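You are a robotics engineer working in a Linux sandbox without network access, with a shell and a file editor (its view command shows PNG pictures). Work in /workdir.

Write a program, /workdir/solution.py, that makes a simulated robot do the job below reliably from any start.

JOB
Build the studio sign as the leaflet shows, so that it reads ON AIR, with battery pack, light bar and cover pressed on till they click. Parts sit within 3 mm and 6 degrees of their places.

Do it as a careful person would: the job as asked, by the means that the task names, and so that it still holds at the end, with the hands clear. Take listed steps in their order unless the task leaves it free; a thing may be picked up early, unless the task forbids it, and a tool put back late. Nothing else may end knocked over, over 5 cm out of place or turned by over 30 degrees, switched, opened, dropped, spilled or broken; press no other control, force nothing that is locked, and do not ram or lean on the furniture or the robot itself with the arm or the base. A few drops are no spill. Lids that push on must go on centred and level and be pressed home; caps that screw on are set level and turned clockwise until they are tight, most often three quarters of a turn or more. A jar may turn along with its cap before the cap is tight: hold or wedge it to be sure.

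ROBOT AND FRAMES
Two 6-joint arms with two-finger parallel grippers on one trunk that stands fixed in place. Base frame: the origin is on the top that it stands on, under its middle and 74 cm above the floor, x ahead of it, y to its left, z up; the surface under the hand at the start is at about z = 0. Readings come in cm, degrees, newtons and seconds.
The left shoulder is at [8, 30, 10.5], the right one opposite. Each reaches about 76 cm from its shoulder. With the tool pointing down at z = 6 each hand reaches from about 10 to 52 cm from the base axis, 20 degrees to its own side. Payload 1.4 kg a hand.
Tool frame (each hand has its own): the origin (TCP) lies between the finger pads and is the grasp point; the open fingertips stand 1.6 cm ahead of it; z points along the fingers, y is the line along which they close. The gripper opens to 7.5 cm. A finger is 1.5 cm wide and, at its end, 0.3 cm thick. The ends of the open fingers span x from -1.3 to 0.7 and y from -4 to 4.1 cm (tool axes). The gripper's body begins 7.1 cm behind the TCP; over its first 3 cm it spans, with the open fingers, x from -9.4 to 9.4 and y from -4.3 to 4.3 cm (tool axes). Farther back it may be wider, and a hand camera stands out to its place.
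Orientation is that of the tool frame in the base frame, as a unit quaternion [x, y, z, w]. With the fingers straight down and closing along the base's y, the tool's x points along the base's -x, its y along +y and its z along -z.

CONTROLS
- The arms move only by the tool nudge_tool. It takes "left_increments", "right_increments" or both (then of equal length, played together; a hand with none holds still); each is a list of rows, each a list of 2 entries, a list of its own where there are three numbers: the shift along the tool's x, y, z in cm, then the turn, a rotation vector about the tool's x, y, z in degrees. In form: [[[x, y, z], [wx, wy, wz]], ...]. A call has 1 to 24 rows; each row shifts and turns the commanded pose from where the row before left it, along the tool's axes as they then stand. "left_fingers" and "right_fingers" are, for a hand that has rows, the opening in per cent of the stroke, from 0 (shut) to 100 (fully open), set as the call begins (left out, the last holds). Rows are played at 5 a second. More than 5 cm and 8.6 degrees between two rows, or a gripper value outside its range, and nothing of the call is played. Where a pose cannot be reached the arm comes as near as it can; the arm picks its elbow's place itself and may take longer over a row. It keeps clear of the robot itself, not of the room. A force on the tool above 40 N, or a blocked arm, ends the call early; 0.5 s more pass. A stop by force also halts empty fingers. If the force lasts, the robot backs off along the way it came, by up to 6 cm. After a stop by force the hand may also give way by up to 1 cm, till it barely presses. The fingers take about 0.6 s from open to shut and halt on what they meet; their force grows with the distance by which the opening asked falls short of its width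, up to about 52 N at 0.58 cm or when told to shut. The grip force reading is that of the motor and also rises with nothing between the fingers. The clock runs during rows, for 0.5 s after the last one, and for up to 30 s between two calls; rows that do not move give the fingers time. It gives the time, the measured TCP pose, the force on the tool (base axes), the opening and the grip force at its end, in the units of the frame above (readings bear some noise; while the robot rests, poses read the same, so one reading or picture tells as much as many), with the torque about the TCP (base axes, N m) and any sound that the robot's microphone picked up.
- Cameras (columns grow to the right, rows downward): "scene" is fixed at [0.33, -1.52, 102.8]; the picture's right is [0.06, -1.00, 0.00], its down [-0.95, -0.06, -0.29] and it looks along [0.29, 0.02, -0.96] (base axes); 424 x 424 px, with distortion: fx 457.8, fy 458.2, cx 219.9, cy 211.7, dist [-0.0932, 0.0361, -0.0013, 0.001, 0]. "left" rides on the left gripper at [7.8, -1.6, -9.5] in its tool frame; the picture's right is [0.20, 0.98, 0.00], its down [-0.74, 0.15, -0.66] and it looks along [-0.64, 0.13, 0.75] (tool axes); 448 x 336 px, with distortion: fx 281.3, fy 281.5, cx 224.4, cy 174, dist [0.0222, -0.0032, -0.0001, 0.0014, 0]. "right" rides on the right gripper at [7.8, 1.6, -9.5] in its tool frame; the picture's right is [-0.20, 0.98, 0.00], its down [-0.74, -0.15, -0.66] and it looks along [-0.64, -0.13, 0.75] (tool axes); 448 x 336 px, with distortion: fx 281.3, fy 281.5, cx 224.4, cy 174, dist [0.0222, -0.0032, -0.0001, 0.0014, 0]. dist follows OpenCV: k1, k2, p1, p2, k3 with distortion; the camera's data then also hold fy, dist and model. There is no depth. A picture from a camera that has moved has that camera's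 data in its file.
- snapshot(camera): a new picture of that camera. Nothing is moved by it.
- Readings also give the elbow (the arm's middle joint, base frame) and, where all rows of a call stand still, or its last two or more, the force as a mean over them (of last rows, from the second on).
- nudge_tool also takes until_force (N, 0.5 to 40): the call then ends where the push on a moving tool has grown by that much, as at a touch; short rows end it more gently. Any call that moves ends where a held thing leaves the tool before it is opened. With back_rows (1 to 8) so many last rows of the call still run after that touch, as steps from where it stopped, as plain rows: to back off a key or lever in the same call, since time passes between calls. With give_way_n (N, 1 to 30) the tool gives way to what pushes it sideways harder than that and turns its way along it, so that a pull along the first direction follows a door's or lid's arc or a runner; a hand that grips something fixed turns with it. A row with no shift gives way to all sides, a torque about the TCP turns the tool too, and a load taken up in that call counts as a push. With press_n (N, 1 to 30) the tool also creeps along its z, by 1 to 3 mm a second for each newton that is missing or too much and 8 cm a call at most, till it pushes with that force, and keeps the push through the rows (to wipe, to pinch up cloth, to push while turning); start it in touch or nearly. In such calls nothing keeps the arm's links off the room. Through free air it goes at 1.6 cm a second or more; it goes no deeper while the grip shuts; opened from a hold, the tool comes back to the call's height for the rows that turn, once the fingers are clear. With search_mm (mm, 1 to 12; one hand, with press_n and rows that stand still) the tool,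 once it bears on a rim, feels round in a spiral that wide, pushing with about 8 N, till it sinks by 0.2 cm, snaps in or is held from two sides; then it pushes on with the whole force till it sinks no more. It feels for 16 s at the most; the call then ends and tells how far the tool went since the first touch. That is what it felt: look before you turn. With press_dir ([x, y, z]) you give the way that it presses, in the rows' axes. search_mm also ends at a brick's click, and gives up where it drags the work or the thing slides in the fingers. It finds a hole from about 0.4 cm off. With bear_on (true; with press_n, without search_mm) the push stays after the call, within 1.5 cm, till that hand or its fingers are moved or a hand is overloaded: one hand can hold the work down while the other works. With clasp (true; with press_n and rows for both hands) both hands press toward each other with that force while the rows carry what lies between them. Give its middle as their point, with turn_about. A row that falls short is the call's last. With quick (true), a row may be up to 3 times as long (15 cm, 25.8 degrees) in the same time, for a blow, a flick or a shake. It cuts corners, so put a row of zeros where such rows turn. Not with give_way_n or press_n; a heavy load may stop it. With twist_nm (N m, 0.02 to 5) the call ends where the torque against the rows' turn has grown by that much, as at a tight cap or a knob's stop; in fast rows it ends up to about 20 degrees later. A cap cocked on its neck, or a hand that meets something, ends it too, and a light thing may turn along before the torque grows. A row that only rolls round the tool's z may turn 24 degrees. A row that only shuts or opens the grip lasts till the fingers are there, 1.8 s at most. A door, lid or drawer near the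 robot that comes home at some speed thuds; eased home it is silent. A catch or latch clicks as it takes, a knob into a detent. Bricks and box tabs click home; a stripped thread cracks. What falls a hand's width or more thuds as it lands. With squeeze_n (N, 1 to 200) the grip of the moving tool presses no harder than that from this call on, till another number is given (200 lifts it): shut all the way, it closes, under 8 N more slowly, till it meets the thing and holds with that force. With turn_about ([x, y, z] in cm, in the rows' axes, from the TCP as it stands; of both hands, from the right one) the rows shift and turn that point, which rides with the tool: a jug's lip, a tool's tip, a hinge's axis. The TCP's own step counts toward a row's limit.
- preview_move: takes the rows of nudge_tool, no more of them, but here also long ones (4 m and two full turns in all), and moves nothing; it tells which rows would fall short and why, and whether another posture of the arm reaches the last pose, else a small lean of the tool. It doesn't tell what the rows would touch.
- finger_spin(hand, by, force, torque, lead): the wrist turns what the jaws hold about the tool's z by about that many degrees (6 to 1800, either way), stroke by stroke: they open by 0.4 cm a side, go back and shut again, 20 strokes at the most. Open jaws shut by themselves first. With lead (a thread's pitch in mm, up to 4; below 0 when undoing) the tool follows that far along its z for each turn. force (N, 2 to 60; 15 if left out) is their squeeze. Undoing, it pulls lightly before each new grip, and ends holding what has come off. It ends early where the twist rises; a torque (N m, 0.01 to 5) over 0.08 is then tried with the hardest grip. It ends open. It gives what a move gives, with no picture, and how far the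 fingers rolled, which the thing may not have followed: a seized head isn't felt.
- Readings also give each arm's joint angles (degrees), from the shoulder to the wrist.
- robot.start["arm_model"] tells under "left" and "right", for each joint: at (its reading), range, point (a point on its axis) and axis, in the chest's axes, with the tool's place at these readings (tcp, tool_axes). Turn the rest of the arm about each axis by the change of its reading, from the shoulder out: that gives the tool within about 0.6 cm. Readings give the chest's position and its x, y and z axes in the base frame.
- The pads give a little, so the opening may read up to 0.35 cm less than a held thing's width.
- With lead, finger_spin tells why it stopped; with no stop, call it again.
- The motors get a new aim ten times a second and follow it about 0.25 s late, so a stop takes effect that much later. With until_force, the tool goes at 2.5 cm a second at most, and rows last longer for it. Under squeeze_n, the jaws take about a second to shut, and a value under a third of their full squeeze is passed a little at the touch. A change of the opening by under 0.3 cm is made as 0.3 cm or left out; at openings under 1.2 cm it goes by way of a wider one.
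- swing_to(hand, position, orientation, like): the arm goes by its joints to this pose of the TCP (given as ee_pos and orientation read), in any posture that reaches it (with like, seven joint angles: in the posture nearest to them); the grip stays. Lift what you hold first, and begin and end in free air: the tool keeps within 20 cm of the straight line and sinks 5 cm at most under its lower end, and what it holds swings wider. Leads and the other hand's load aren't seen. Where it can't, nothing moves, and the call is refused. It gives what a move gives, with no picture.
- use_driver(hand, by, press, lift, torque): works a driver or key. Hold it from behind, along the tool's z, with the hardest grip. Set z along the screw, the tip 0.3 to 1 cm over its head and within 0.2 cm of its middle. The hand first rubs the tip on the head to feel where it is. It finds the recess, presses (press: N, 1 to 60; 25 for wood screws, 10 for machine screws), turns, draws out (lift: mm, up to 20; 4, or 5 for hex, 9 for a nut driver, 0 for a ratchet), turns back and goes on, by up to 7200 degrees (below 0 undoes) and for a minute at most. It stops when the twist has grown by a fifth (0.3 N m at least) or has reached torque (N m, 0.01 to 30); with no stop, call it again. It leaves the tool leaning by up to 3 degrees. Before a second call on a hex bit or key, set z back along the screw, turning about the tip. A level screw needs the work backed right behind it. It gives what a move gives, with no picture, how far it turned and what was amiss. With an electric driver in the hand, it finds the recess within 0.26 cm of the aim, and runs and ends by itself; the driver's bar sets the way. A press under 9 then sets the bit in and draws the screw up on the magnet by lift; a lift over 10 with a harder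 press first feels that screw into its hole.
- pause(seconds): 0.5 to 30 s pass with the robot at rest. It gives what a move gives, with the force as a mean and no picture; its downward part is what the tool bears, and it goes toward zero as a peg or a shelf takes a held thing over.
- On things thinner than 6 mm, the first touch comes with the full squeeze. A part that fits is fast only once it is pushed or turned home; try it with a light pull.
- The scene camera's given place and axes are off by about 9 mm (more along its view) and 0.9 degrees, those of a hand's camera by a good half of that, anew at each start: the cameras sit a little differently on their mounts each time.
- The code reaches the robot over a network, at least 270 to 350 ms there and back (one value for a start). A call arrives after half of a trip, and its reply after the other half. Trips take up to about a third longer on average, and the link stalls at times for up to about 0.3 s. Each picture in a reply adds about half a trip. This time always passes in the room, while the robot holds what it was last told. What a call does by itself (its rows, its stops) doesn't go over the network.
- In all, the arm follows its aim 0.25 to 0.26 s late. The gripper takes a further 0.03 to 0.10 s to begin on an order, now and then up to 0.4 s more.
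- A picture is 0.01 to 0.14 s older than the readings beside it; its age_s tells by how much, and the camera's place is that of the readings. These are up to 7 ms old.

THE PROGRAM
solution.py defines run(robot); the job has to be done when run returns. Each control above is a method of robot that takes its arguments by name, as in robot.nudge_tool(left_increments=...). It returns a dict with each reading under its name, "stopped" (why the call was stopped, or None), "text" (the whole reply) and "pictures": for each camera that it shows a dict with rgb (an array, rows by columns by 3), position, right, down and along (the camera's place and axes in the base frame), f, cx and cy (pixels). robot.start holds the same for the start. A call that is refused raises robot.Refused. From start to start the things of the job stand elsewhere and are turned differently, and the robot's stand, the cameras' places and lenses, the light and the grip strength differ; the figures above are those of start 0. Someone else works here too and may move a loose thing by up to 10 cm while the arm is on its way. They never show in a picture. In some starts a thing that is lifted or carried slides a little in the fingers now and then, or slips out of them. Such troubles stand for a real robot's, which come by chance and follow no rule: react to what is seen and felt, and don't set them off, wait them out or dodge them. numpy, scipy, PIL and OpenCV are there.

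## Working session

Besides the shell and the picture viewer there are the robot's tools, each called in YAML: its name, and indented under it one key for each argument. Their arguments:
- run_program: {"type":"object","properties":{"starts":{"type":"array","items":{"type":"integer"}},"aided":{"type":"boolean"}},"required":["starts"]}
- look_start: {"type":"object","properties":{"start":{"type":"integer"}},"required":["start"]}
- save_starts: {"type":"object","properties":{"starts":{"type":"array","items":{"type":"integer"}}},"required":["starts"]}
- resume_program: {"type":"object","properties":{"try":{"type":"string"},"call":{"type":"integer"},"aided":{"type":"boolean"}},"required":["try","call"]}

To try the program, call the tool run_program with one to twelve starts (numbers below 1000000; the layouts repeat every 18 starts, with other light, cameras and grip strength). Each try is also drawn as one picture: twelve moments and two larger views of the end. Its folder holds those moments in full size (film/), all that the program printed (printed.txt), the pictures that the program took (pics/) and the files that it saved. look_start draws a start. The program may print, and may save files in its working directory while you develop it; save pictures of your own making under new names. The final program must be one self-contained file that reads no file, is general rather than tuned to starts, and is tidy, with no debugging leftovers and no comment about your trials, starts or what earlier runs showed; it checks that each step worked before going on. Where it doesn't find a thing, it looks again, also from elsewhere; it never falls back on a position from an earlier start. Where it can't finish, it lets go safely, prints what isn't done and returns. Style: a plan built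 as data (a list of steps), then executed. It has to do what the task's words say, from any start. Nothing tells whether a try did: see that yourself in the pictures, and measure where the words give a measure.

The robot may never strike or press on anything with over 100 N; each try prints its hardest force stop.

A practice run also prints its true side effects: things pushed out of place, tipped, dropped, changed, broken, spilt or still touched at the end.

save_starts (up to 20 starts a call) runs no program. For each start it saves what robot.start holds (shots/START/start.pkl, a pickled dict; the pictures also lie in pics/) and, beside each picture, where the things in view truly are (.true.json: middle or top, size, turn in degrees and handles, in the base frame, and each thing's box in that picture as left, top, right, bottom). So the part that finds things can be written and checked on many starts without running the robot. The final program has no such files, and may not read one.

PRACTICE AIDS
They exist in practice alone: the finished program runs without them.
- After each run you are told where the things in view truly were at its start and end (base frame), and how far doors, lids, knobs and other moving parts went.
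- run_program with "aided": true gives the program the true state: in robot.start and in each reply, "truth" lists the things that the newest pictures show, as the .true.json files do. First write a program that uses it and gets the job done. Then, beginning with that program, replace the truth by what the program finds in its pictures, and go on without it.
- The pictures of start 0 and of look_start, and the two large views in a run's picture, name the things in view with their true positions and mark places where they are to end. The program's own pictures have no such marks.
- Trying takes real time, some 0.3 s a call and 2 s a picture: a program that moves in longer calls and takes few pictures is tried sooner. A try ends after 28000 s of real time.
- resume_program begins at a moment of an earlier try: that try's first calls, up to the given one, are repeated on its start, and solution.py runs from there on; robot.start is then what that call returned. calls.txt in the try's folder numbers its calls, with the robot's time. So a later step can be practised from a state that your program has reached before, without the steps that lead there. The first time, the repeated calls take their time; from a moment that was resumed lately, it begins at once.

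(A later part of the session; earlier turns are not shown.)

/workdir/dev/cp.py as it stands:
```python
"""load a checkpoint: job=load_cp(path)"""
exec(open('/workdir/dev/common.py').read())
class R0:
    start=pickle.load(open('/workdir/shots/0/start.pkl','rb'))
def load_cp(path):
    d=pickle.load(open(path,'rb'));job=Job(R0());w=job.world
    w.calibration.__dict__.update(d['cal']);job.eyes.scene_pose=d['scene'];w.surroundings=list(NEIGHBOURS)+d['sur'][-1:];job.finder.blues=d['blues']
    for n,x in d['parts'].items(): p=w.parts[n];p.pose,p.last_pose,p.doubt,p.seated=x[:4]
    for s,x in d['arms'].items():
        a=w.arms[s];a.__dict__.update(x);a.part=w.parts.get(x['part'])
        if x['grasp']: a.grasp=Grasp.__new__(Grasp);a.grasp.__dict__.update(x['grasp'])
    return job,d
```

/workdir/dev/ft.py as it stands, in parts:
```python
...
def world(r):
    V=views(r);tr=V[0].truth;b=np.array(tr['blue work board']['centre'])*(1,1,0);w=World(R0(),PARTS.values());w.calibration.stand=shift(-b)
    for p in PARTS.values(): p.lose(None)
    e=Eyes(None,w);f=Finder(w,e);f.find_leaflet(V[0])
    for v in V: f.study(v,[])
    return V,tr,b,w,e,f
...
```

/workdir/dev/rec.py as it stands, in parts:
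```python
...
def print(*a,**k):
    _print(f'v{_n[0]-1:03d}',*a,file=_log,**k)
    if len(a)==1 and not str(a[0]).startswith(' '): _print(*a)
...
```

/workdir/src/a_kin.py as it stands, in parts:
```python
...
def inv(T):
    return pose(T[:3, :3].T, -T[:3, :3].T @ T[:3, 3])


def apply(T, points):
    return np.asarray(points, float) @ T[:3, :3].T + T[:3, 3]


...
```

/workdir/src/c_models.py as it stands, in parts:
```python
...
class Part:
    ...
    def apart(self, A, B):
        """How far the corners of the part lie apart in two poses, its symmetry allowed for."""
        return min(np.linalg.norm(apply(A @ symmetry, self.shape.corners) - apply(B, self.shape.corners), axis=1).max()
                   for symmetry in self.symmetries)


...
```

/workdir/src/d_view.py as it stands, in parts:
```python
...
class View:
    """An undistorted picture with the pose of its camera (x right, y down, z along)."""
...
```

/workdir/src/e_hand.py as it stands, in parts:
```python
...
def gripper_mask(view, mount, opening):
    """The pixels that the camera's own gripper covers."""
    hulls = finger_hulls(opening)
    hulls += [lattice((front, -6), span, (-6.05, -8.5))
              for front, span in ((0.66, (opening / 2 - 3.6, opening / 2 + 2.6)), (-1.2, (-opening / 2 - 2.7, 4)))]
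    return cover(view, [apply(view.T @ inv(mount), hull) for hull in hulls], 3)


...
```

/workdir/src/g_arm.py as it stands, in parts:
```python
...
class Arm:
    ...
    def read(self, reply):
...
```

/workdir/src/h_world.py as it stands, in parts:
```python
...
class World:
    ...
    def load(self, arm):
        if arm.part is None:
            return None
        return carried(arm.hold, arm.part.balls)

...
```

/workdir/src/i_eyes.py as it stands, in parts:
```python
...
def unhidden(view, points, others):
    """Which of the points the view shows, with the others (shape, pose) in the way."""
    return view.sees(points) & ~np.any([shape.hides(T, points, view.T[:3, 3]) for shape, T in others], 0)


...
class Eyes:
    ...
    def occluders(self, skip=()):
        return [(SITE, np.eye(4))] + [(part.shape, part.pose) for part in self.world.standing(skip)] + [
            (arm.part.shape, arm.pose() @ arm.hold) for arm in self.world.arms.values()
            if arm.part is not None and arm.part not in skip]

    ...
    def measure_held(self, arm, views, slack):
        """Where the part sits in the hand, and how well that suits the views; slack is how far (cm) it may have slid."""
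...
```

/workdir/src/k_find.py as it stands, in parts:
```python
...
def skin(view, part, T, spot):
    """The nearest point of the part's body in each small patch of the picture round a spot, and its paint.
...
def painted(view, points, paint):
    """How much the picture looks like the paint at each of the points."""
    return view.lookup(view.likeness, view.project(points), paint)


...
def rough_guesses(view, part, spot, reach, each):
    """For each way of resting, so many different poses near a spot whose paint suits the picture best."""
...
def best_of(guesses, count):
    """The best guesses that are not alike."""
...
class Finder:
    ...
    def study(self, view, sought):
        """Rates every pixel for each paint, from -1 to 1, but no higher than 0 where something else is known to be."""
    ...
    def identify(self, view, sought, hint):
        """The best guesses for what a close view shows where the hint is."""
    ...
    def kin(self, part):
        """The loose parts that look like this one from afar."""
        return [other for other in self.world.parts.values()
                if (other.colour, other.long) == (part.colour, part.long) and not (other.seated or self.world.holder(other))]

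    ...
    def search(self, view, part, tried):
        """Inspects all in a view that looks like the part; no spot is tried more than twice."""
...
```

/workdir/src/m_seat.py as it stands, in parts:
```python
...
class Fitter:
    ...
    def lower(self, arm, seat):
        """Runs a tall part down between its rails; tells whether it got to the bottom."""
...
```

```bash
cd /workdir && cat src/d_view.py src/c_models.py
```

```text
# ---------------------------------------------------------------- pictures

HEADINGS = 12


class View:
    """An undistorted picture with the pose of its camera (x right, y down, z along)."""

    def __init__(self, picture, camera):
        self.camera, self.f = camera, float(picture["f"])
        self.centre = np.array([picture["cx"], picture["cy"]], float)
        lens = np.array([[self.f, 0, picture["cx"]], [0, picture.get("fy", self.f), picture["cy"]], [0, 0, 1]])
        ideal = np.array([[self.f, 0, picture["cx"]], [0, self.f, picture["cy"]], [0, 0, 1]])
        rgb = np.asarray(picture["rgb"], np.float32)
        self.size = rgb.shape[1::-1]
        maps = cv2.initUndistortRectifyMap(lens, np.array(picture.get("dist", [0] * 5), float), None, ideal,
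                                           self.size, cv2.CV_32FC1)
        self.rgb = cv2.GaussianBlur(cv2.remap(rgb, *maps, cv2.INTER_CUBIC, borderMode=cv2.BORDER_REPLICATE), (0, 0), 0.6)
        self.rgb = np.maximum(self.rgb, 0)
        tone = 25 * np.log(self.rgb + 40)
        grey = tone.mean(2, keepdims=True)
        self.tone = grey + 2 * cv2.GaussianBlur(tone - grey, (0, 0), 0.5)
        self.frame = (maps[0] > 2) & (maps[0] < self.size[0] - 3) & (maps[1] > 2) & (maps[1] < self.size[1] - 3)
        self.frame[[0, 1, -2, -1]] = False
        self.frame[:, [0, 1, -2, -1]] = False
        self.free = self.frame
        u, _, v = np.linalg.svd(np.column_stack([picture["right"], picture["down"], picture["along"]]))
        self.T = pose(u @ v, picture["position"])
        self.ridge_maps, self.arm, self.fit = {}, None, 0

    def project(self, points):
        local = (np.asarray(points, float) - self.T[:3, 3]) @ self.T[:3, :3]
        depth = local[..., 2:]
        return np.where(depth > 1, self.centre + self.f * local[..., :2] / np.maximum(depth, 1), -1e4)

    def rays(self, pixels):
        flat = (np.asarray(pixels, float) - self.centre) / self.f
        return np.concatenate([flat, np.ones_like(flat[..., :1])], -1) @ self.T[:3, :3].T

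    def at_height(self, pixels, z):
        rays = self.rays(pixels)
        return self.T[:3, 3] + rays * ((z - self.T[2, 3]) / np.minimum(rays[..., 2:], -1e-3))

    def lookup(self, image, pixels, *layer):
        """Nearest pixels of an image; its border stands for all that lies outside."""
        u = np.clip(np.rint(pixels[..., 0]), 0, self.size[0] - 1).astype(np.intp)
        v = np.clip(np.rint(pixels[..., 1]), 0, self.size[1] - 1).astype(np.intp)
        return image[(v, u, *layer)]

    def sees(self, points):
        return self.lookup(self.free, self.project(points))

    def ridges(self, spread):
        """For each of HEADINGS normals, how near every pixel lies to an edge with that normal (0 to 1)."""
        if spread not in self.ridge_maps:
            gx = cv2.Sobel(self.tone, cv2.CV_32F, 1, 0, scale=1 / 8)
            gy = cv2.Sobel(self.tone, cv2.CV_32F, 0, 1, scale=1 / 8)
            xx, xy, yy = [cv2.GaussianBlur((a * b).sum(2), (0, 0), 0.6) for a, b in ((gx, gx), (gx, gy), (gy, gy))]
            strength = np.sqrt(np.hypot(xx - yy, 2 * xy))
            angle = 0.5 * np.arctan2(2 * xy, xx - yy)
            u, v = np.meshgrid(*[np.arange(n, dtype=np.float32) for n in self.size])
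            crest = self.free & (strength > 0.7)
            for s in (-1, 1):
                crest &= strength >= cv2.remap(strength, u + s * np.cos(angle), v + s * np.sin(angle), cv2.INTER_LINEAR)
            weight = crest * np.minimum(1, strength / 2.5)
            maps = []
            for k in range(HEADINGS):
                off = np.abs((angle - k * np.pi / HEADINGS + np.pi / 2) % np.pi - np.pi / 2)
                layer = (weight * np.clip(1.8 - off / 0.25, 0, 1)).astype(np.float32)
                maps.append(np.minimum(1, cv2.GaussianBlur(layer, (0, 0), spread) * 2.5 * spread))
            self.ridge_maps[spread] = np.array(maps)
        return self.ridge_maps[spread]

    def steps(self, pixels, normals, reach):
        """The colour steps along each normal, at every half pixel within reach: exact offset and strength (0 for none)."""
        offsets = np.arange(-reach - 1.5, reach + 1.51, 0.5)
        line = pixels[:, None] + offsets[:, None] * normals[:, None]
        sideways = (normals[:, ::-1] * (1, -1))[:, None]
        profile = sum(cv2.remap(self.tone, (line + k * sideways).astype(np.float32), None, cv2.INTER_LINEAR,
                                borderMode=cv2.BORDER_REPLICATE) for k in (-1, 0, 1)) / 3
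        slope = np.linalg.norm(profile[:, 4:] + profile[:, 3:-1] - profile[:, 1:-3] - profile[:, :-4], axis=2) / 3
        before, middle, after = slope[:, :-2], slope[:, 1:-1], slope[:, 2:]
        crest = (middle >= before) & (middle > after) & (middle > 0.55) & self.lookup(self.free, line[:, 3:-3])
        fine = 0.25 * (before - after) / np.minimum(before - 2 * middle + after, -1e-6)
        return offsets[3:-3] + np.clip(fine, -0.3, 0.3), crest * middle


def likeliest_steps(offsets, strengths, expected, reach):
    """For each expected offset, the likeliest step of every line: its offset and how far to trust it."""
    order = np.argsort(-strengths, axis=1)[:, :8]
    offsets, strengths = [np.take_along_axis(a, order, 1) for a in (offsets, strengths)]
    near = np.exp(-0.5 * ((offsets[:, None] - np.reshape(expected, (-1, 1))) / (0.6 * reach)) ** 2)
    best = (near * (strengths / (strengths + 2))[:, None]).argmax(2)
    return np.take_along_axis(offsets, best, 1), np.minimum(1, np.take_along_axis(strengths, best, 1) / 2.5)


def agreement(miss, trust):
    return trust * np.exp(-0.5 * (miss / 0.8) ** 2)


def visible_edges(view, shape, T, others=()):
    """Indices of the shape's edge samples that the view shows; others are (shape, pose) pairs that may hide them."""
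    eye = view.T[:3, 3]
    ray = apply(inv(T), eye) - shape.points
    ray /= np.linalg.norm(ray, axis=1, keepdims=True)
    a, b = (ray * shape.face_a).sum(1), (ray * shape.face_b).sum(1)
    keep = np.where(shape.sharp, np.maximum(a, b) > 0.02, a * b <= 0) & (np.abs((ray * shape.tangents).sum(1)) < 0.97)
    points = apply(T, shape.points)
    index = np.flatnonzero(keep & view.sees(points))
    for other, place in [(shape, T), *others]:
        if len(index):
            index = index[~other.hides(place, points[index], eye)]
    return index


def outline(view, points, tangents):
    """Pixels of edge points and the edges' normals in the picture."""
    pixels = view.project(points)
    along = view.project(points + 0.02 * tangents) - pixels
    along /= np.linalg.norm(along, axis=-1, keepdims=True) + 1e-12
    return pixels, along[..., ::-1] * (1, -1)


def pixel_jacobian(view, points, normals, pivot):
    """How far edge points move along their normals (pixels) for a shift (cm) and a turn (degrees) about pivot."""
    local = (points - view.T[:3, 3]) @ view.T[:3, :3]
    slope = np.column_stack([normals, -(normals * local[:, :2]).sum(1) / local[:, 2]]) * (view.f / local[:, 2:])
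    slope = slope @ view.T[:3, :3].T
    return np.hstack([slope, np.radians(np.cross(points - pivot, slope))])


def edge_evidence(view, points, tangents, reach, pivot):
    """Normal equations for moving the edges onto the picture's steps, and which samples lie on one already."""
    if len(points) == 0:
        return np.zeros((6, 6)), np.zeros(6), np.zeros(0)
    pixels, normals = outline(view, points, tangents)
    miss, trust = [a[:, 0] for a in likeliest_steps(*view.steps(pixels, normals, reach), 0, reach)]
    weight = trust / (1 + (miss / (0.3 * reach)) ** 2) ** 2
    J = pixel_jacobian(view, points, normals, pivot)
    return J.T @ (J * weight[:, None]), J.T @ (weight * miss), agreement(miss, trust)


def edge_samples(views, shape, T, others=(), motion=np.eye(4)):
    """For each view, the points and tangents of the edges (shape at T) that it shows once the shape has made the motion."""
    found = []
    for view in views:
        index = visible_edges(view, shape, motion @ T, others)
        found.append((view, apply(T, shape.points[index]), shape.tangents[index] @ T[:3, :3].T))
    return found


def moved(samples, motion):
    return [(view, apply(motion, points), tangents @ motion[:3, :3].T) for view, points, tangents in samples]


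def fit_motion(samples, pivot, covariance, reaches, motion=np.eye(4)):
    """The likeliest motion that lays edge samples on their pictures' steps, its normal equations and each sample's fit."""
    prior = np.linalg.inv(covariance)
    for reach in reaches:
        evidence = [edge_evidence(*sample, reach, pivot) for sample in moved(samples, motion)]
        H, g = sum(e[0] for e in evidence), sum(e[1] for e in evidence)
        so_far = untwist(motion, pivot)
        motion = twist(np.linalg.solve(H + prior, g - prior @ so_far), pivot) @ motion
    return motion, H, g + H @ so_far, np.concatenate([e[2] for e in evidence])


def twists(steps, pivot):
    """The motions of many steps at once."""
    motions = np.tile(np.eye(4), (len(steps), 1, 1))
    motions[:, :3, :3] = Rotation.from_rotvec(steps[:, 3:], degrees=True).as_matrix()
    motions[:, :3, 3] = steps[:, :3] + pivot - motions[:, :3, :3] @ pivot
    return motions


def ridge_score(view, points, tangents, motions, spread):
    """Mean edge response of the points under each of many small motions."""
    _, normals = outline(view, points, tangents)
    heading = np.rint(np.arctan2(normals[:, 1], normals[:, 0]) / np.pi * HEADINGS).astype(np.intp) % HEADINGS
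    points = np.vstack([points.T, np.ones(len(points))]).astype(np.float32)
    scores = []
    for some in np.array_split(motions, 1 + len(motions) // 2000):
        local = (inv(view.T) @ some)[:, :3].astype(np.float32) @ points
        scale = view.f / np.maximum(local[:, 2], 1)
        u = np.clip(local[:, 0] * scale + float(view.centre[0] + 0.5), 0, view.size[0] - 1).astype(np.intp)
        v = np.clip(local[:, 1] * scale + float(view.centre[1] + 0.5), 0, view.size[1] - 1).astype(np.intp)
        scores.append(view.ridges(spread)[heading, v, u].mean(1))
    return np.concatenate(scores)


def likely_motions(samples, pivot, covariance, pixels):
    """Searches the motions that the covariance allows, up to about so many pixels; gives the best few and the grid's step."""
    samples = [(view, p[::1 + len(p) // 250], t[::1 + len(p) // 250]) for view, p, t in samples if len(p)]
    root = np.linalg.cholesky(covariance)
    J = np.vstack([pixel_jacobian(view, p, outline(view, p, t)[1], pivot) for view, p, t in samples]) @ root
    _, sigma, axes = np.linalg.svd(J / math.sqrt(len(J)), full_matrices=False)
    sigma = np.maximum(sigma, 1e-9)
    reach = np.minimum(3.4 * sigma, pixels)
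    step = 1.5
    while np.prod(2 * (reach // step) + 1) > 160000:
        step *= 1.1
    grid = lattice(*[np.arange(-(r // step), r // step + 1) for r in reach])
    grid = grid[np.linalg.norm(grid * step / reach, axis=1) <= 1]
    motions = twists((grid * step / sigma) @ axes @ root.T, pivot)
    score = sum(len(p) * ridge_score(view, p, t, motions, round(step)) for view, p, t in samples) / len(J)
    score -= 0.003 * ((grid * step / sigma) ** 2).sum(1)
    best = []
    while len(best) < 4 + step and score.max() > -1:
        best.append(motions[score.argmax()])
        score[np.abs(grid - grid[score.argmax()]).max(1) <= 1] = -1
    return best, step


def slid_motions(samples, motion, covariance):
    """Long edges fit anywhere along themselves: gives the motions slid along them that suit the other edges best."""
    tangents = np.vstack([t for _, _, t in samples])
    found = []
    for along in np.linalg.eigh(tangents.T @ tangents)[1].T[1:]:
        across = moved([(view, p[keep], t[keep]) for view, p, t in samples
                        for keep in [np.abs(t @ along) < 0.8] if keep.any()], motion)
        along = motion[:3, :3] @ along
        reach = min(4.0, 4 * math.sqrt(along @ covariance[:3, :3] @ along))
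        slides = np.array([shift(s * along) for s in np.arange(-reach, reach, 0.04)])
        if across and reach > 0.15:
            score = sum(len(p) * ridge_score(view, p, t, slides, 1) for view, p, t in across)
            if np.linalg.norm(slides[score.argmax(), :3, 3]) > 0.1:
                found.append(slides[score.argmax()] @ motion)
    return found


def polished_motion(samples, pivot, covariance, motion, count=300, reach=12):
    """Neighbouring edges offer many fits a pixel or two apart: runs a crowd of linear fits and gives the best."""
    lines = [(view, p, *outline(view, p, t)) for view, p, t in moved(samples, motion) if len(p)]
    J = np.vstack([pixel_jacobian(view, p, normals, pivot) for view, p, _, normals in lines])
    steps = [np.vstack(a) for a in zip(*[view.steps(pixels, normals, reach) for view, _, pixels, normals in lines])]
    offsets, trusts = [a.astype(np.float32).ravel() for a in likeliest_steps(*steps, np.arange(-reach, reach + 0.1, 0.5), 2)]
    middles = np.arange(len(J)) * (4 * reach + 1) + 2 * reach
    prior, so_far = np.linalg.inv(covariance), untwist(motion, pivot)
    crowd = np.vstack([np.random.default_rng(len(J)).multivariate_normal(
        np.zeros(6), np.linalg.inv(prior / 2 + J.T @ J / len(J) / pixels ** 2), count // 3) for pixels in (0.4, 0.8, 1.4)])
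    J, outer = J.astype(np.float32), (J[:, :, None] * J[:, None]).reshape(-1, 36).astype(np.float32)
    for scale in (1.6, 1.3, 1.0, 0.8, 0.7, 0.7, None):
        slid = crowd.astype(np.float32) @ J.T
        index = middles + np.clip(np.rint(2 * slid), -2 * reach, 2 * reach).astype(np.intp)
        miss, trust, pull = offsets[index] - slid, trusts[index], (crowd + so_far) @ prior
        if scale:
            weight = trust / (1 + (miss / scale) ** 2) ** 2
            crowd += np.linalg.solve((weight @ outer).reshape(-1, 6, 6) + prior, ((weight * miss) @ J - pull)[..., None])[..., 0]
    return twist(crowd[(agreement(miss, trust).sum(1) - 0.5 * (pull * (crowd + so_far)).sum(1)).argmax()], pivot) @ motion


def match_edges(sampler, pivot, covariance):
    """The motion that best lays a model on its pictures, and the samples with their fit (0 to 1).

    The sampler gives the edges that show after a motion. A coarse search is followed by finer ones round its result.
    """
    prior = np.linalg.inv(covariance)

    def merit(fit):
        step = untwist(fit[0], pivot)
        return fit[3].sum() - 0.5 * step @ prior @ step

    def fitted(starts, reaches):
        return [fit_motion(samples, pivot, covariance, reaches, start) for start in starts]

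    motion, samples, coarse = np.eye(4), sampler(np.eye(4)), True
    for pixels in (200, 12, 12, 12, 12):
        if sum(len(points) for _, points, _ in samples) < 12:
            return motion, samples, np.zeros(1)
        best = stay = fitted([motion], (2, 2))[0]
        if coarse:
            starts, step = likely_motions(moved(samples, motion), pivot, covariance, pixels)
            best = max([best] + fitted([start @ motion for start in starts],
                                       [r for r in (8, 8, 6, 6, 4, 4) if r <= 2.7 * step] + [3, 2, 2]), key=merit)
            coarse = step > 2.5
        best = max([best] + fitted(slid_motions(samples, best[0], covariance), (3, 3, 2, 2)), key=merit)
        best = max([best] + fitted([polished_motion(samples, pivot, covariance, best[0])], (2, 2)), key=merit)
        motion, samples = best[0], sampler(best[0])
        if merit(best) - merit(stay) < 0.01 * len(best[3]) and not coarse:
            break
    motion, _, _, fit = fitted([motion], (2, 2))[0]
    return motion, samples, fit if len(fit) >= 12 else np.zeros(1)


def cover(view, hulls, grow):
    """The pixels covered by convex bodies, each given by its corners."""
    mask = np.zeros(view.size[::-1], np.uint8)
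    for hull in hulls:
        hull = np.asarray(hull, float)
        depth = (hull - view.T[:3, 3]) @ view.T[:3, 2] - 1.1
        cuts = [a + (b - a) * da / (da - db) for a, da in zip(hull, depth) for b, db in zip(hull, depth) if da > 0 > db]
        if depth.max() > 0:
            pixels = view.project(np.vstack([hull[depth > 0], *cuts]))
            corners = cv2.convexHull(np.rint(np.clip(pixels, -3e4, 3e4) * 8).astype(np.int32))
            cv2.fillConvexPoly(mask, corners, 1, shift=3)
    return cv2.dilate(mask, cv2.getStructuringElement(cv2.MORPH_ELLIPSE, (2 * grow + 1,) * 2)) > 0


# ---------------------------------------------------------------- the work board (its middle is the origin of the site)

BOARD_HALF, BOARD_TOP = (14.5, 35.0), 0.6
PLINTH_X, PLINTH_HALF, PLINTH_TOP, SLOT_FLOOR = -6.35, (5.15, 13.0), 3.2, 2.2
LETTER_X, PANEL_X, BAR_X, BATTERY_X = -10.125, -8.32, -6.715, -3.425
LETTER_Y = {"O": 8.7, "N": 4.9, "A": -1.1, "I": -4.9, "R": -8.7}
POST_TOP, PIN_Y, PIN_TOP = 10.82, 12.12, 11.62
SLOTS = ([centred(LETTER_X, y, 1.29, 3.39) for y in LETTER_Y.values()]
         + [centred(PANEL_X, 0, 0.52, 22.85), centred(BAR_X, 0, 1.52, 20.13), centred(BATTERY_X, 0, 3.33, 2.73)])
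SOCKETS, SOCKET_TOP = ((-8.5, 22), (-8.5, 31), (0, 22), (0, 31), (8.5, 26.5)), 1.49


def site_shape():
    rim = centred(PLINTH_X, 0, 2 * PLINTH_HALF[0], 2 * PLINTH_HALF[1])
    prisms = [Prism([rim] + SLOTS, SLOT_FLOOR, PLINTH_TOP), Prism([rim], BOARD_TOP, SLOT_FLOOR, rims=()),
              Prism([centred(0, 0, 2 * BOARD_HALF[0], 2 * BOARD_HALF[1])], 0, BOARD_TOP)]
    for s in (-1, 1):
        prisms.append(Prism([centred(PANEL_X, s * 12.11, 1.52, 1.38)], PLINTH_TOP, POST_TOP))
        prisms += [Prism([centred(PANEL_X + dx, s * 11.12, 0.5, 0.6)], PLINTH_TOP, POST_TOP) for dx in (-0.51, 0.51)]
        prisms.append(Prism([oval(PANEL_X, s * PIN_Y, 0.34, 0.34, n=12)], POST_TOP, PIN_TOP, rims=(1,)))
    prisms += [Prism([centred(x, y, 2.42, 4.62), centred(x, y, 1.38, 3.48)], BOARD_TOP, SOCKET_TOP) for x, y in SOCKETS]
    return Shape(prisms, 0.6)


SITE = site_shape()


# ---------------------------------------------------------------- the parts (origin: middle of the underside; x: length)

UPRIGHT, HALF_TURN = pose(rot(X, 90)), pose(rot(Z, 180))
FINGERTIP = np.array([-0.15, 0, 1.6])


class Grasp:
    """A way to hold a part: the tool's pose in the part's frame, the width between the pads and a cost."""

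    def __init__(self, tip, along, closing, width, cost):
        self.T = pose(tool_axes(along, closing), tip) @ shift(-FINGERTIP)
        self.width, self.cost = width, cost

    def between_pads(self, hold):
        """The nearest pose of the part in the tool frame that the shut pads allow."""
        return inv(self.T @ twist(untwist(inv(hold @ self.T), FINGERTIP) * (1, 0, 1, 0, 1, 0), FINGERTIP))


def fan(middle, depth, along, closing, width, cost, tilts=range(-45, 46, 15)):
    """Grasps that lean about their closing line, the fingertips reaching depth beyond middle."""
    found = []
    for sign in (-1, 1):
        for tilt in tilts:
            leaning = rot(sign * closing, tilt) @ along
            tip = np.array(middle, float) + depth * leaning - 0.6 * abs(math.sin(math.radians(tilt))) * along * (depth == 0)
            found.append(Grasp(tip, leaning, sign * closing, width, cost + ((tilt + 10) / 50) ** 2))
    return found


PAINTS = WHITE, GREEN, BLACK, RED = range(4)
ALL_SIDES = (Z, X, -X, Y, -Y, -Z)


def filling(shape, grain):
    """A lattice of points inside a shape."""
    points = lattice(*[np.linspace(a + 0.1, b - 0.1, math.ceil((b - a) / grain)) for a, b in zip(shape.low, shape.high)])
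    return points[shape.cuts(points, points + 1e-3)]


def resting(shape, centre, up):
    """The pose in which a shape comes to rest on a level top with about that side up, its centre over the origin."""
    faces, down = ConvexHull(shape.points).equations, -up
    heights = -faces[:, :3] @ centre - faces[:, 3]
    for _ in range(3):
        face = (heights / np.maximum(faces[:, :3] @ down, 1e-6)).argmin()
        down = faces[face, :3]
    return pose(tool_axes(-down, np.roll(up, 1)).T, heights[face] * Z) @ shift(-centre)


class Part:
    """A part of the sign: its model, how it may be held, where it belongs and where it is."""

    def __init__(self, name, shape, colour, sides, seat, entry, grasps, reversible=True, clicks=False):
        self.name, self.shape, self.colour, self.grasps, self.clicks = name, shape, colour, grasps, clicks
        self.long, self.on_pins = shape.high[0] > 5, entry == PIN_TOP
        self.symmetries = [np.eye(4), HALF_TURN][:1 + reversible]
        self.seats = [pose(rot(Z, -90), seat) @ symmetry for symmetry in self.symmetries]
        self.depth = entry - seat[2]
        self.tall = self.depth > 2
        self.needs_watching = self.tall or self.on_pins or name == "letter I"
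        self.middle = (shape.low + shape.high) / 2
        self.face = Y if shape.high[2] > 5 else Z
        self.upside_down = turn_at(rot(X, 180), self.middle)
        self.boxes = [box(shape.low, shape.high)]
        self.balls = shell_balls(shape)
        self.grain = 0.4 if self.long else 0.2
        self.body = filling(shape, self.grain)
        self.paint = np.full(len(self.body), colour)
        self.lamps = None
        self.pokes = fan(shape.high[2] * Z, 0, -Z, Y, 0, 0, (-15, 0, 15)) + fan(shape.high[2] * Z, 0, -Z, Y, 0, 3, (-30, 30, 45))
        self.rests = [resting(shape, self.body.mean(0), up) for up in sides]
        self.pose, self.last_pose, self.doubt, self.seated = None, None, None, False
        self.credit = 0

    def is_known(self):
        """Tells whether the part has been seen from close by, and clearly enough to tell it from all others."""
        return self.doubt is not None and self.credit >= 1

    def lose(self, last_pose):
        self.pose, self.last_pose, self.doubt, self.seated = None, last_pose, None, False

    def is_home(self):
        """Tells whether the part has been seen at its seat or, if it has a catch, standing on that."""
        return self.doubt is not None and self.apart(self.pose, self.seats[0]) < (0.55 if self.clicks else 0.4)

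    def apart(self, A, B):
        """How far the corners of the part lie apart in two poses, its symmetry allowed for."""
        return min(np.linalg.norm(apply(A @ symmetry, self.shape.corners) - apply(B, self.shape.corners), axis=1).max()
                   for symmetry in self.symmetries)


def squarish(rx, low, high, power, n):
    c, s = np.array(oval(0, 0, 1, 1, n=n)).T
    return list(zip(rx * np.sign(c) * np.abs(c) ** power, (low + high + (high - low) * np.sign(s) * np.abs(s) ** power) / 2))


def serif(height, side):
    return oval(0.72 * side, height, 0.36, 0.36, -90 * side, 180 - 90 * side, 5)


GLYPHS = {
    "O": [squarish(1.62, 1.05, 5.77, 0.74, 28), squarish(0.87, 1.76, 5.04, 0.68, 20)],
    "N": [[(-1.63, 1.15), (-0.87, 1.15), (-0.87, 4.34), (0.79, 1.15), (1.63, 1.15), (1.63, 5.77), (0.87, 5.77),
           (0.87, 2.6), (-0.78, 5.77), (-1.63, 5.77)]],
    "A": [[(-1.63, 1.15), (-0.85, 1.15), (-0.61, 2.04), (0.61, 2.04), (0.85, 1.15), (1.63, 1.15), (0.39, 5.77),
           (-0.39, 5.77)], [(-0.39, 2.82), (0.39, 2.82), (0, 4.39)]],
    "I": [serif(1.5, 1) + [(0.38, 1.86), (0.38, 5.04)] + serif(5.4, 1)
          + serif(5.4, -1) + [(-0.38, 5.04), (-0.38, 1.86)] + serif(1.5, -1)],
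    "R": [[(-1.63, 1.15), (-0.88, 1.15), (-0.88, 2.91), (-0.22, 2.91), (0.79, 1.15), (1.65, 1.15), (0.6, 2.99)]
          + oval(0.16, 4.34, 1.36, 1.43, -54, 90, 9) + [(-1.63, 5.77)],
          [(-0.88, 3.67)] + oval(0.09, 4.36, 0.68, 0.69, -90, 90, 7) + [(-0.88, 5.05)]]}
GLYPH_WAISTS = {"O": (3.4, 3.25), "N": (3.4, 3.25), "R": (4.2, 3.2), "I": (5.0, 2.15)}


def letter(name):
    shape = Shape([Prism(GLYPHS[name], -0.56, 0.56, UPRIGHT), block(-1.65, 1.65, -0.6, 0.6, 0, 1.15)], 0.25)
    grasps = fan((0, 0, 4.5), 1.4, -Z, Y, 1.15, 0, range(-60, 61, 15)) + fan((0, 0, 1.4), 0.2, Z, Y, 1.15, 2, (-30, 0, 30))
    for s in (-1, 1):
        grasps += fan((0, 0, 0.8), 0.1, s * X, Y, 1.15, 1) + fan((0, 0, 3.4), 0.4, s * X, Y, 1.15, 2)
        grasps += fan((0, 0.35 * s, 0.6), 0, s * Y, X, 3.3, 0.5)
        grasps += fan((-1.1 * (name == "N"), 0.35 * s, 2.9), 0, s * Y, Z, 5.8, 4, (-30, -15, 0, 15, 30))
    if name in GLYPH_WAISTS:
        height, width = GLYPH_WAISTS[name]
        grasps += fan((0, 0, height), 0.8, -Z, X, width, 2, range(-60, 61, 15))
        for s in (-1, 1):
            grasps += fan((0, 0.35 * s, height), 0, s * Y, X, width, 2, (-30, -15, 0, 15, 30))
    else:
        grasps += fan((0, 0, 0.25), 0, -Z, X, 3.3, 3)
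    sides = {"O": (Z, X, Y), "A": (Z, X, Y), "I": (Z, X, Y, -Z), "N": ALL_SIDES, "R": ALL_SIDES[:5]}[name]
    return Part("letter " + name, shape, WHITE, sides, (LETTER_X, LETTER_Y[name], SLOT_FLOOR), PLINTH_TOP, grasps,
                reversible=name not in "NR")


def mark(ring, z):
    return Prism([ring], z - 0.01, z, rims=(1,), uprights=False)


def battery_pack():
    shape = Shape([block(-1.3, 1.3, -1.6, 1.6, 0.25, 2.8), block(-1.1, 1.1, -1.4, 1.4, 0, 0.25, rims=(0,), uprights=False)],
                  0.25, [block(-1.3, 1.3, -1.6, 1.6, 0, 1.75, rims=(1,), uprights=False)])
    axes = ((X, 2.6), (Y, 3.2), (Z, 2.8))
    grasps = [grasp for along, _ in axes for s in (-1, 1) for closing, width in axes if closing is not along
              for grasp in fan((0, 0, 1.55), 0, s * along, closing, width, 0, range(-60, 61, 15))]
    part = Part("battery pack", shape, GREEN, (Z, X, Y, -Z), (BATTERY_X, 0, SLOT_FLOOR), PLINTH_TOP, grasps, clicks=True)
    part.paint[part.body[:, 2] < 1.75] = BLACK
    return part


LAMP_PITCH = 1.6


def light_bar():
    lamps = [mark(centred(x, 0, 0.55, 0.55), 2.2) for x in np.arange(-5.5, 6) * LAMP_PITCH]
    shape = Shape([block(-10, 10, -0.7, 0.7, 0, 2.2)], 0.4, lamps)
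    grasps = []
    for x in (-6, -3, 0, 3, 6):
        grasps += fan((x, 0, 1.3), 0, -Z, Y, 1.4, abs(x) / 2) + fan((x, 0, 1.1), 0, Z, Y, 1.4, abs(x) / 2, (-30, 0, 30))
        for s in (-1, 1):
            grasps += fan((x, 0.45 * s, 1.1), 0, s * Y, Z, 2.2, abs(x) / 6)
    part = Part("light bar", shape, WHITE, (Z, Y), (BAR_X, 0, SLOT_FLOOR), PLINTH_TOP, grasps, clicks=True)
    part.lamps = lattice(np.arange(-56, 57) * LAMP_PITCH / 8, np.arange(-5, 6) * 0.15, [2.2]).reshape(-1, 11, 3)
    return part


def red_panel():
    grasps = [grasp for x in (-6, -3, 0, 3, 6) for grasp in fan((x, 0, 6.2), 0, -Z, Y, 0.4, abs(x) / 3, range(-60, 61, 15))]
    shape = Shape([block(-11.35, 11.35, -0.2, 0.2, 0, 8.5)], 0.4)
    return Part("red panel", shape, RED, (Z, Y), (PANEL_X, 0, SLOT_FLOOR), POST_TOP, grasps)


def sign_cover():
    shape = Shape([block(-13, 13, -2.7, 2.7, 0, 0.9)], 0.4, [mark(oval(s * PIN_Y, 0, 0.42, 0.42, n=10), 0.9) for s in (-1, 1)])
    grasps = [grasp for x in (-6, -3, 0, 3, 6) for z, cost in ((-0.35, 0), (0.2, 2))
              for grasp in fan((x, 0, z), 0, -Z, Y, 5.4, cost + abs(x) / 2)]
    return Part("cover", shape, BLACK, (Z, Y), (PANEL_X, 0, POST_TOP), PIN_TOP, grasps, clicks=True)
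```

```bash
cd /workdir && cat > dev/holdtest.py <<'E'
exec(open('/workdir/dev/cp.py').read())
import re
NAMES={'battery pack':'battery pack','light bar':'light bar',**{'letter '+c:c.lower()+'-shaped letter' for c in 'ONRIA'},'red panel':'red panel','cover':'sign cover'}
def one(run,i):
    d=pickle.load(open(f'/workdir/runs/{run}/v{i:03d}.pkl','rb'));v=View(d['picture'],d.get('side','scene'));v.__dict__.update({k:x for k,x in d.items() if k!='free'})
    v.free=np.unpackbits(d['free'])[:v.size[0]*v.size[1]].reshape(v.size[::-1])>0;return v
def cases(pattern):
    for f in sorted(glob.glob(f'/workdir/runs/{pattern}/log.txt')):
        run=f.split('/')[-2];part=None;L=open(f).read().split('\n')
        for k,l in enumerate(L):
            m=re.search(r'== (fit|check) (.*?) call',l)
            if m: part=m.group(2)
            m=re.search(r'^v(\d+)\s+seat at call (\d+)',l)
            if m and part.startswith('letter') and ('hold' in L[k+1] or 'narrow' in L[k+1]) and part!='letter I':
                yield run,int(m.group(2)),int(m.group(1))+1,part
def setup(run,call,i):
    job,d=load_cp(f'/workdir/runs/{run}/cp_{call:04d}.pkl');v=one(run,i);arm=job.world.arms[v.side]
    tool=v.T@inv(arm.mount);arm.pose=lambda *a:tool;v.arm=arm;v.frame=v.frame&~gripper_mask(v,arm.mount,arm.opening)
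    t=v.truth[NAMES[arm.part.name]];true=np.array(t['centre'])-np.array(v.truth['blue work board']['centre'])*(1,1,0)
    return job,arm,v,tool,true
if __name__=='__main__':
    out=[]
    for run,call,i,part in cases(sys.argv[1]):
        job,arm,v,tool,true=setup(run,call,i)
        if arm.part is None: continue
        row=[run,i,part,true-apply(tool@arm.hold,arm.part.middle)]
        for slack in (0.12,0.25,0.5):
            hold,fit=job.eyes.measure_held(arm,[v],slack);row+=[fit,true-apply(tool@hold,arm.part.middle)]
        out.append(row);print(run,i,part[-1],row[3],*['| %.2f %s'%(row[k],row[k+1]) for k in (4,6,8)],flush=True)
    pickle.dump(out,open(f'/workdir/v/hold_{sys.argv[2]}.pkl','wb'))
E
export OMP_NUM_THREADS=1 OPENBLAS_NUM_THREADS=1; (python3 dev/holdtest.py '04[01]*' a > v/ha.txt 2>&1 &) ; time python3 dev/holdtest.py '04[28]*' b > v/hb.txt 2>&1; sleep 20; tail -3 v/ha.txt; wc -l v/h[ab].txt; python3 - <<'E'
import pickle,numpy as np
np.set_printoptions(precision=2,suppress=True,linewidth=200)
R=sum([pickle.load(open(f'/workdir/v/hold_{k}.pkl','rb')) for k in 'ab'],[])
for k in (3,5,7,9):
    e=np.array([r[k] for r in R]);print(k,e.mean(0),e.std(0),(abs(e[:,1])>0.2).sum(),(abs(e[:,1])>0.3).sum())
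for r in R:
    if max(abs(r[k][1]) for k in (3,5,7,9))>0.3: print(r[0],r[1],r[2][-1],r[3],*['| %.2f %s'%(r[k],r[k+1]) for k in (4,6,8)])
E
```

```text
041_start309 41 N [ 0.08 -0.05 -0.11] | 0.69 [ 0.08 -0.04 -0.07] | 0.68 [ 0.08 -0.02 -0.05] | 0.69 [ 0.08 -0.02 -0.05]
041_start309 56 R [-0.    0.01  0.04] | 0.75 [-0.02  0.02 -0.01] | 0.75 [-0.02  0.04 -0.05] | 0.76 [-0.02  0.02 -0.03]
041_start309 75 A [ 0.08  0.12 -0.26] | 0.67 [ 0.08 -0.11 -0.12] | 0.66 [ 0.08 -0.14 -0.15] | 0.65 [ 0.09 -0.2  -0.22]
   80 v/ha.txt
   70 v/hb.txt
  150 total
3 [ 0.03  0.03 -0.09] [0.03 0.18 0.19] 38 14
5 [ 0.03  0.01 -0.09] [0.04 0.14 0.15] 17 5
7 [ 0.03  0.01 -0.08] [0.04 0.12 0.11] 9 2
9 [ 0.03  0.02 -0.09] [0.04 0.13 0.1 ] 18 2
040_start109 76 A [-0.03  0.39 -0.29] | 0.71 [-0.03 -0.02 -0.05] | 0.71 [-0.03 -0.04 -0.06] | 0.71 [-0.03 -0.04 -0.05]
040_start111 47 R [ 0.03  0.47 -0.59] | 0.61 [ 0.04  0.41 -0.59] | 0.64 [ 0.03  0.34 -0.41] | 0.68 [ 0.03  0.29 -0.34]
040_start121 47 N [0.03 0.32 0.13] | 0.73 [ 0.02  0.12 -0.06] | 0.74 [-0.   -0.07 -0.03] | 0.77 [-0.   -0.09 -0.01]
041_start303 44 N [0.08 0.79 0.16] | 0.46 [0.13 0.75 0.19] | 0.51 [ 0.12  0.91 -0.05] | 0.68 [ 0.07  0.15 -0.08]
041_start304 89 A [0.04 0.41 0.32] | 0.53 [-0.05  0.24  0.25] | 0.58 [-0.02  0.05  0.02] | 0.60 [ 0.01 -0.12 -0.16]
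041_start305 57 N [ 0.04 -0.35 -0.22] | 0.57 [ 0.05 -0.3  -0.23] | 0.59 [ 0.03 -0.14 -0.22] | 0.61 [ 0.02 -0.06 -0.13]
041_start306 78 A [ 0.   -0.39  0.04] | 0.82 [ 0.02 -0.13  0.08] | 0.82 [ 0.02 -0.11  0.05] | 0.82 [ 0.03 -0.1   0.05]
042_start312 66 A [0.02 0.39 0.06] | 0.75 [ 0.01  0.21 -0.08] | 0.76 [ 0.01  0.2  -0.08] | 0.76 [ 0.01  0.2  -0.08]
042_start313 49 R [ 0.05  0.44 -0.18] | 0.60 [ 0.06  0.25 -0.23] | 0.65 [ 0.06  0.27 -0.26] | 0.68 [ 0.06  0.35 -0.35]
042_start315 82 A [-0.02 -0.4  -0.34] | 0.62 [-0.06 -0.3  -0.35] | 0.88 [-0.02 -0.02 -0.07] | 0.88 [-0.02  0.   -0.08]
048_start312 69 A [ 0.01  0.43 -0.1 ] | 0.78 [ 0.03  0.28 -0.13] | 0.79 [ 0.03  0.23 -0.1 ] | 0.79 [ 0.02  0.2  -0.08]
048_start314 132 A [0.05 0.3  0.21] | 0.73 [0.04 0.06 0.01] | 0.76 [ 0.04  0.08 -0.03] | 0.77 [ 0.05  0.16 -0.11]
048_start551 108 A [0.   0.3  0.01] | 0.58 [ 0.03  0.16 -0.15] | 0.58 [ 0.03  0.16 -0.16] | 0.53 [0.04 0.65 0.31]
048_start562 113 A [0.06 0.32 0.03] | 0.66 [0.09 0.39 0.12] | 0.67 [0.08 0.3  0.24] | 0.67 [0.08 0.27 0.27]
048_start595 77 A [0.03 0.41 0.01] | 0.82 [-0.01  0.2   0.07] | 0.82 [0.   0.14 0.  ] | 0.81 [ 0.01  0.09 -0.06]
real	0m29.523s
user	0m28.247s
sys	0m0.734s
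```

```bash
cd /workdir && cat > dev/soundtest.py <<'E'
exec(open('/workdir/dev/holdtest.py').read().split("if __name__")[0])
for f in sorted(glob.glob('/workdir/runs/04*/log.txt')):
    run=f.split('/')[-2];cps=sorted(glob.glob(f'/workdir/runs/{run}/cp*'))
    for l in open(f):
        m=re.search(r'^v(\d+)\s+inspect \w+ [\d.]+ \[(.*?)\] \| ([ONRIA]) .*? e([\d.]+) c([-\d.]+) s([\d.]+)',l)
        if not m or not cps or float(m.group(4))<0.5 or float(m.group(5))>0.3: continue
        job,d=load_cp(cps[0]);v=one(run,int(m.group(1)));w=job.world
        for p in w.parts.values(): p.pose=v.parts.get(p.name);p.seated=p.pose is not None and p.apart(p.pose,p.seats[0])<0.01
        for a in w.arms.values(): a.part=None
        part=w.parts['letter '+m.group(3)];sought=[p for p in job.finder.kin(part) if p.pose is None or p is part];v.arm=None
        spot=np.array(m.group(2).split(),float);job.finder.study(v,sought)
        hint=best_of(rough_guesses(v,part,spot,2,1),1)[0]
        g=job.finder.identify(v,sought,hint)[0]
        pts,paint=skin(v,g.part,g.T,g.spot);c=painted(v,pts,paint)*unhidden(v,pts,job.eyes.occluders(sought))
        b=np.array(v.truth['blue work board']['centre'])*(1,1,0);t=v.truth.get(NAMES[g.part.name])
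        err=np.linalg.norm(np.array(t['centre'])-b-apply(g.T,g.part.middle)) if t else -1
        print(run,m.group(1),g.part.name[-1],'e%.2f c%.2f s%.2f'%(g.edges,g.colour,g.shown),'n',len(c),'pos',(c>0.5).sum(),'neg',(c<-0.5).sum(),'err %.1f'%err,flush=True)
E
export OMP_NUM_THREADS=1 OPENBLAS_NUM_THREADS=1; python3 dev/soundtest.py
```

```text
040_start229 029 R e0.98 c0.00 s0.00 n 97 pos 0 neg 0 err 28.9
040_start229 030 R e0.66 c-0.21 s1.00 n 115 pos 17 neg 31 err 24.1
041_start302 082 I e0.78 c0.20 s1.00 n 122 pos 3 neg 0 err 0.5
041_start302 128 I e0.72 c0.27 s1.00 n 131 pos 4 neg 0 err 0.3
041_start302 166 I e0.54 c-0.17 s1.00 n 103 pos 0 neg 2 err 53.4
041_start302 194 I e0.72 c0.35 s1.00 n 141 pos 6 neg 1 err 0.1
041_start302 230 I e0.71 c0.93 s1.00 n 117 pos 14 neg 0 err 0.3
041_start302 236 I e0.71 c-0.09 s0.54 n 124 pos 4 neg 5 err 0.1
041_start305 010 A e0.37 c0.16 s1.00 n 96 pos 41 neg 27 err 38.3
041_start305 016 A e0.43 c0.06 s1.00 n 95 pos 31 neg 26 err 38.6
042_start312 009 R e0.75 c-0.08 s1.00 n 176 pos 66 neg 83 err 0.7
042_start317 014 N e0.71 c0.06 s0.77 n 233 pos 1 neg 0 err 0.1
042_start317 159 A e0.59 c-0.13 s0.47 n 45 pos 5 neg 7 err 11.2
042_start317 230 I e0.63 c0.07 s0.07 n 104 pos 3 neg 2 err 1.6
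042_start317 305 A e0.71 c0.80 s1.00 n 96 pos 85 neg 7 err 10.1
042_start317 342 A e0.45 c-0.20 s0.54 n 28 pos 1 neg 4 err 10.5
042_start317 348 I e0.69 c0.64 s1.00 n 151 pos 96 neg 20 err 0.5
042_start317 349 I e0.75 c0.80 s1.00 n 133 pos 116 neg 8 err 0.1
042_start317 379 I e0.39 c0.74 s0.26 n 93 pos 21 neg 3 err 3.7
048_start312 009 R e0.74 c-0.09 s1.00 n 182 pos 70 neg 90 err 0.7
048_start317 014 N e0.72 c0.18 s0.77 n 233 pos 2 neg 0 err 0.2
048_start551 035 A e0.27 c0.14 s1.00 n 76 pos 37 neg 26 err 29.3
048_start551 038 O e0.60 c-0.14 s0.39 n 102 pos 0 neg 2 err 25.9
048_start551 122 A e0.74 c-0.21 s1.00 n 202 pos 64 neg 111 err 0.2
048_start551 124 A e0.76 c0.15 s1.00 n 185 pos 81 neg 54 err 0.3
048_start551 125 A e0.69 c-0.18 s1.00 n 184 pos 56 neg 92 err 0.2
048_start551 128 A e0.75 c-0.21 s1.00 n 198 pos 68 neg 111 err 0.3
048_start551 129 A e0.80 c0.08 s1.00 n 187 pos 88 neg 74 err 0.1
048_start551 135 A e0.77 c0.06 s1.00 n 188 pos 79 neg 68 err 0.4
048_start551 136 A e0.70 c-0.23 s1.00 n 179 pos 59 neg 103 err 0.3
048_start551 164 A e0.71 c0.28 s1.00 n 168 pos 73 neg 17 err 0.5
048_start551 165 A e0.74 c-0.21 s1.00 n 195 pos 67 neg 114 err 0.2
048_start551 167 A e0.74 c0.23 s1.00 n 161 pos 61 neg 13 err 0.6
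048_start551 168 A e0.69 c-0.18 s1.00 n 203 pos 71 neg 109 err 0.3
048_start551 171 A e0.75 c-0.24 s1.00 n 203 pos 68 neg 120 err 0.1
048_start551 177 A e0.78 c0.10 s1.00 n 185 pos 81 neg 62 err 0.4
048_start551 178 A e0.71 c-0.22 s1.00 n 177 pos 61 neg 103 err 0.3
```

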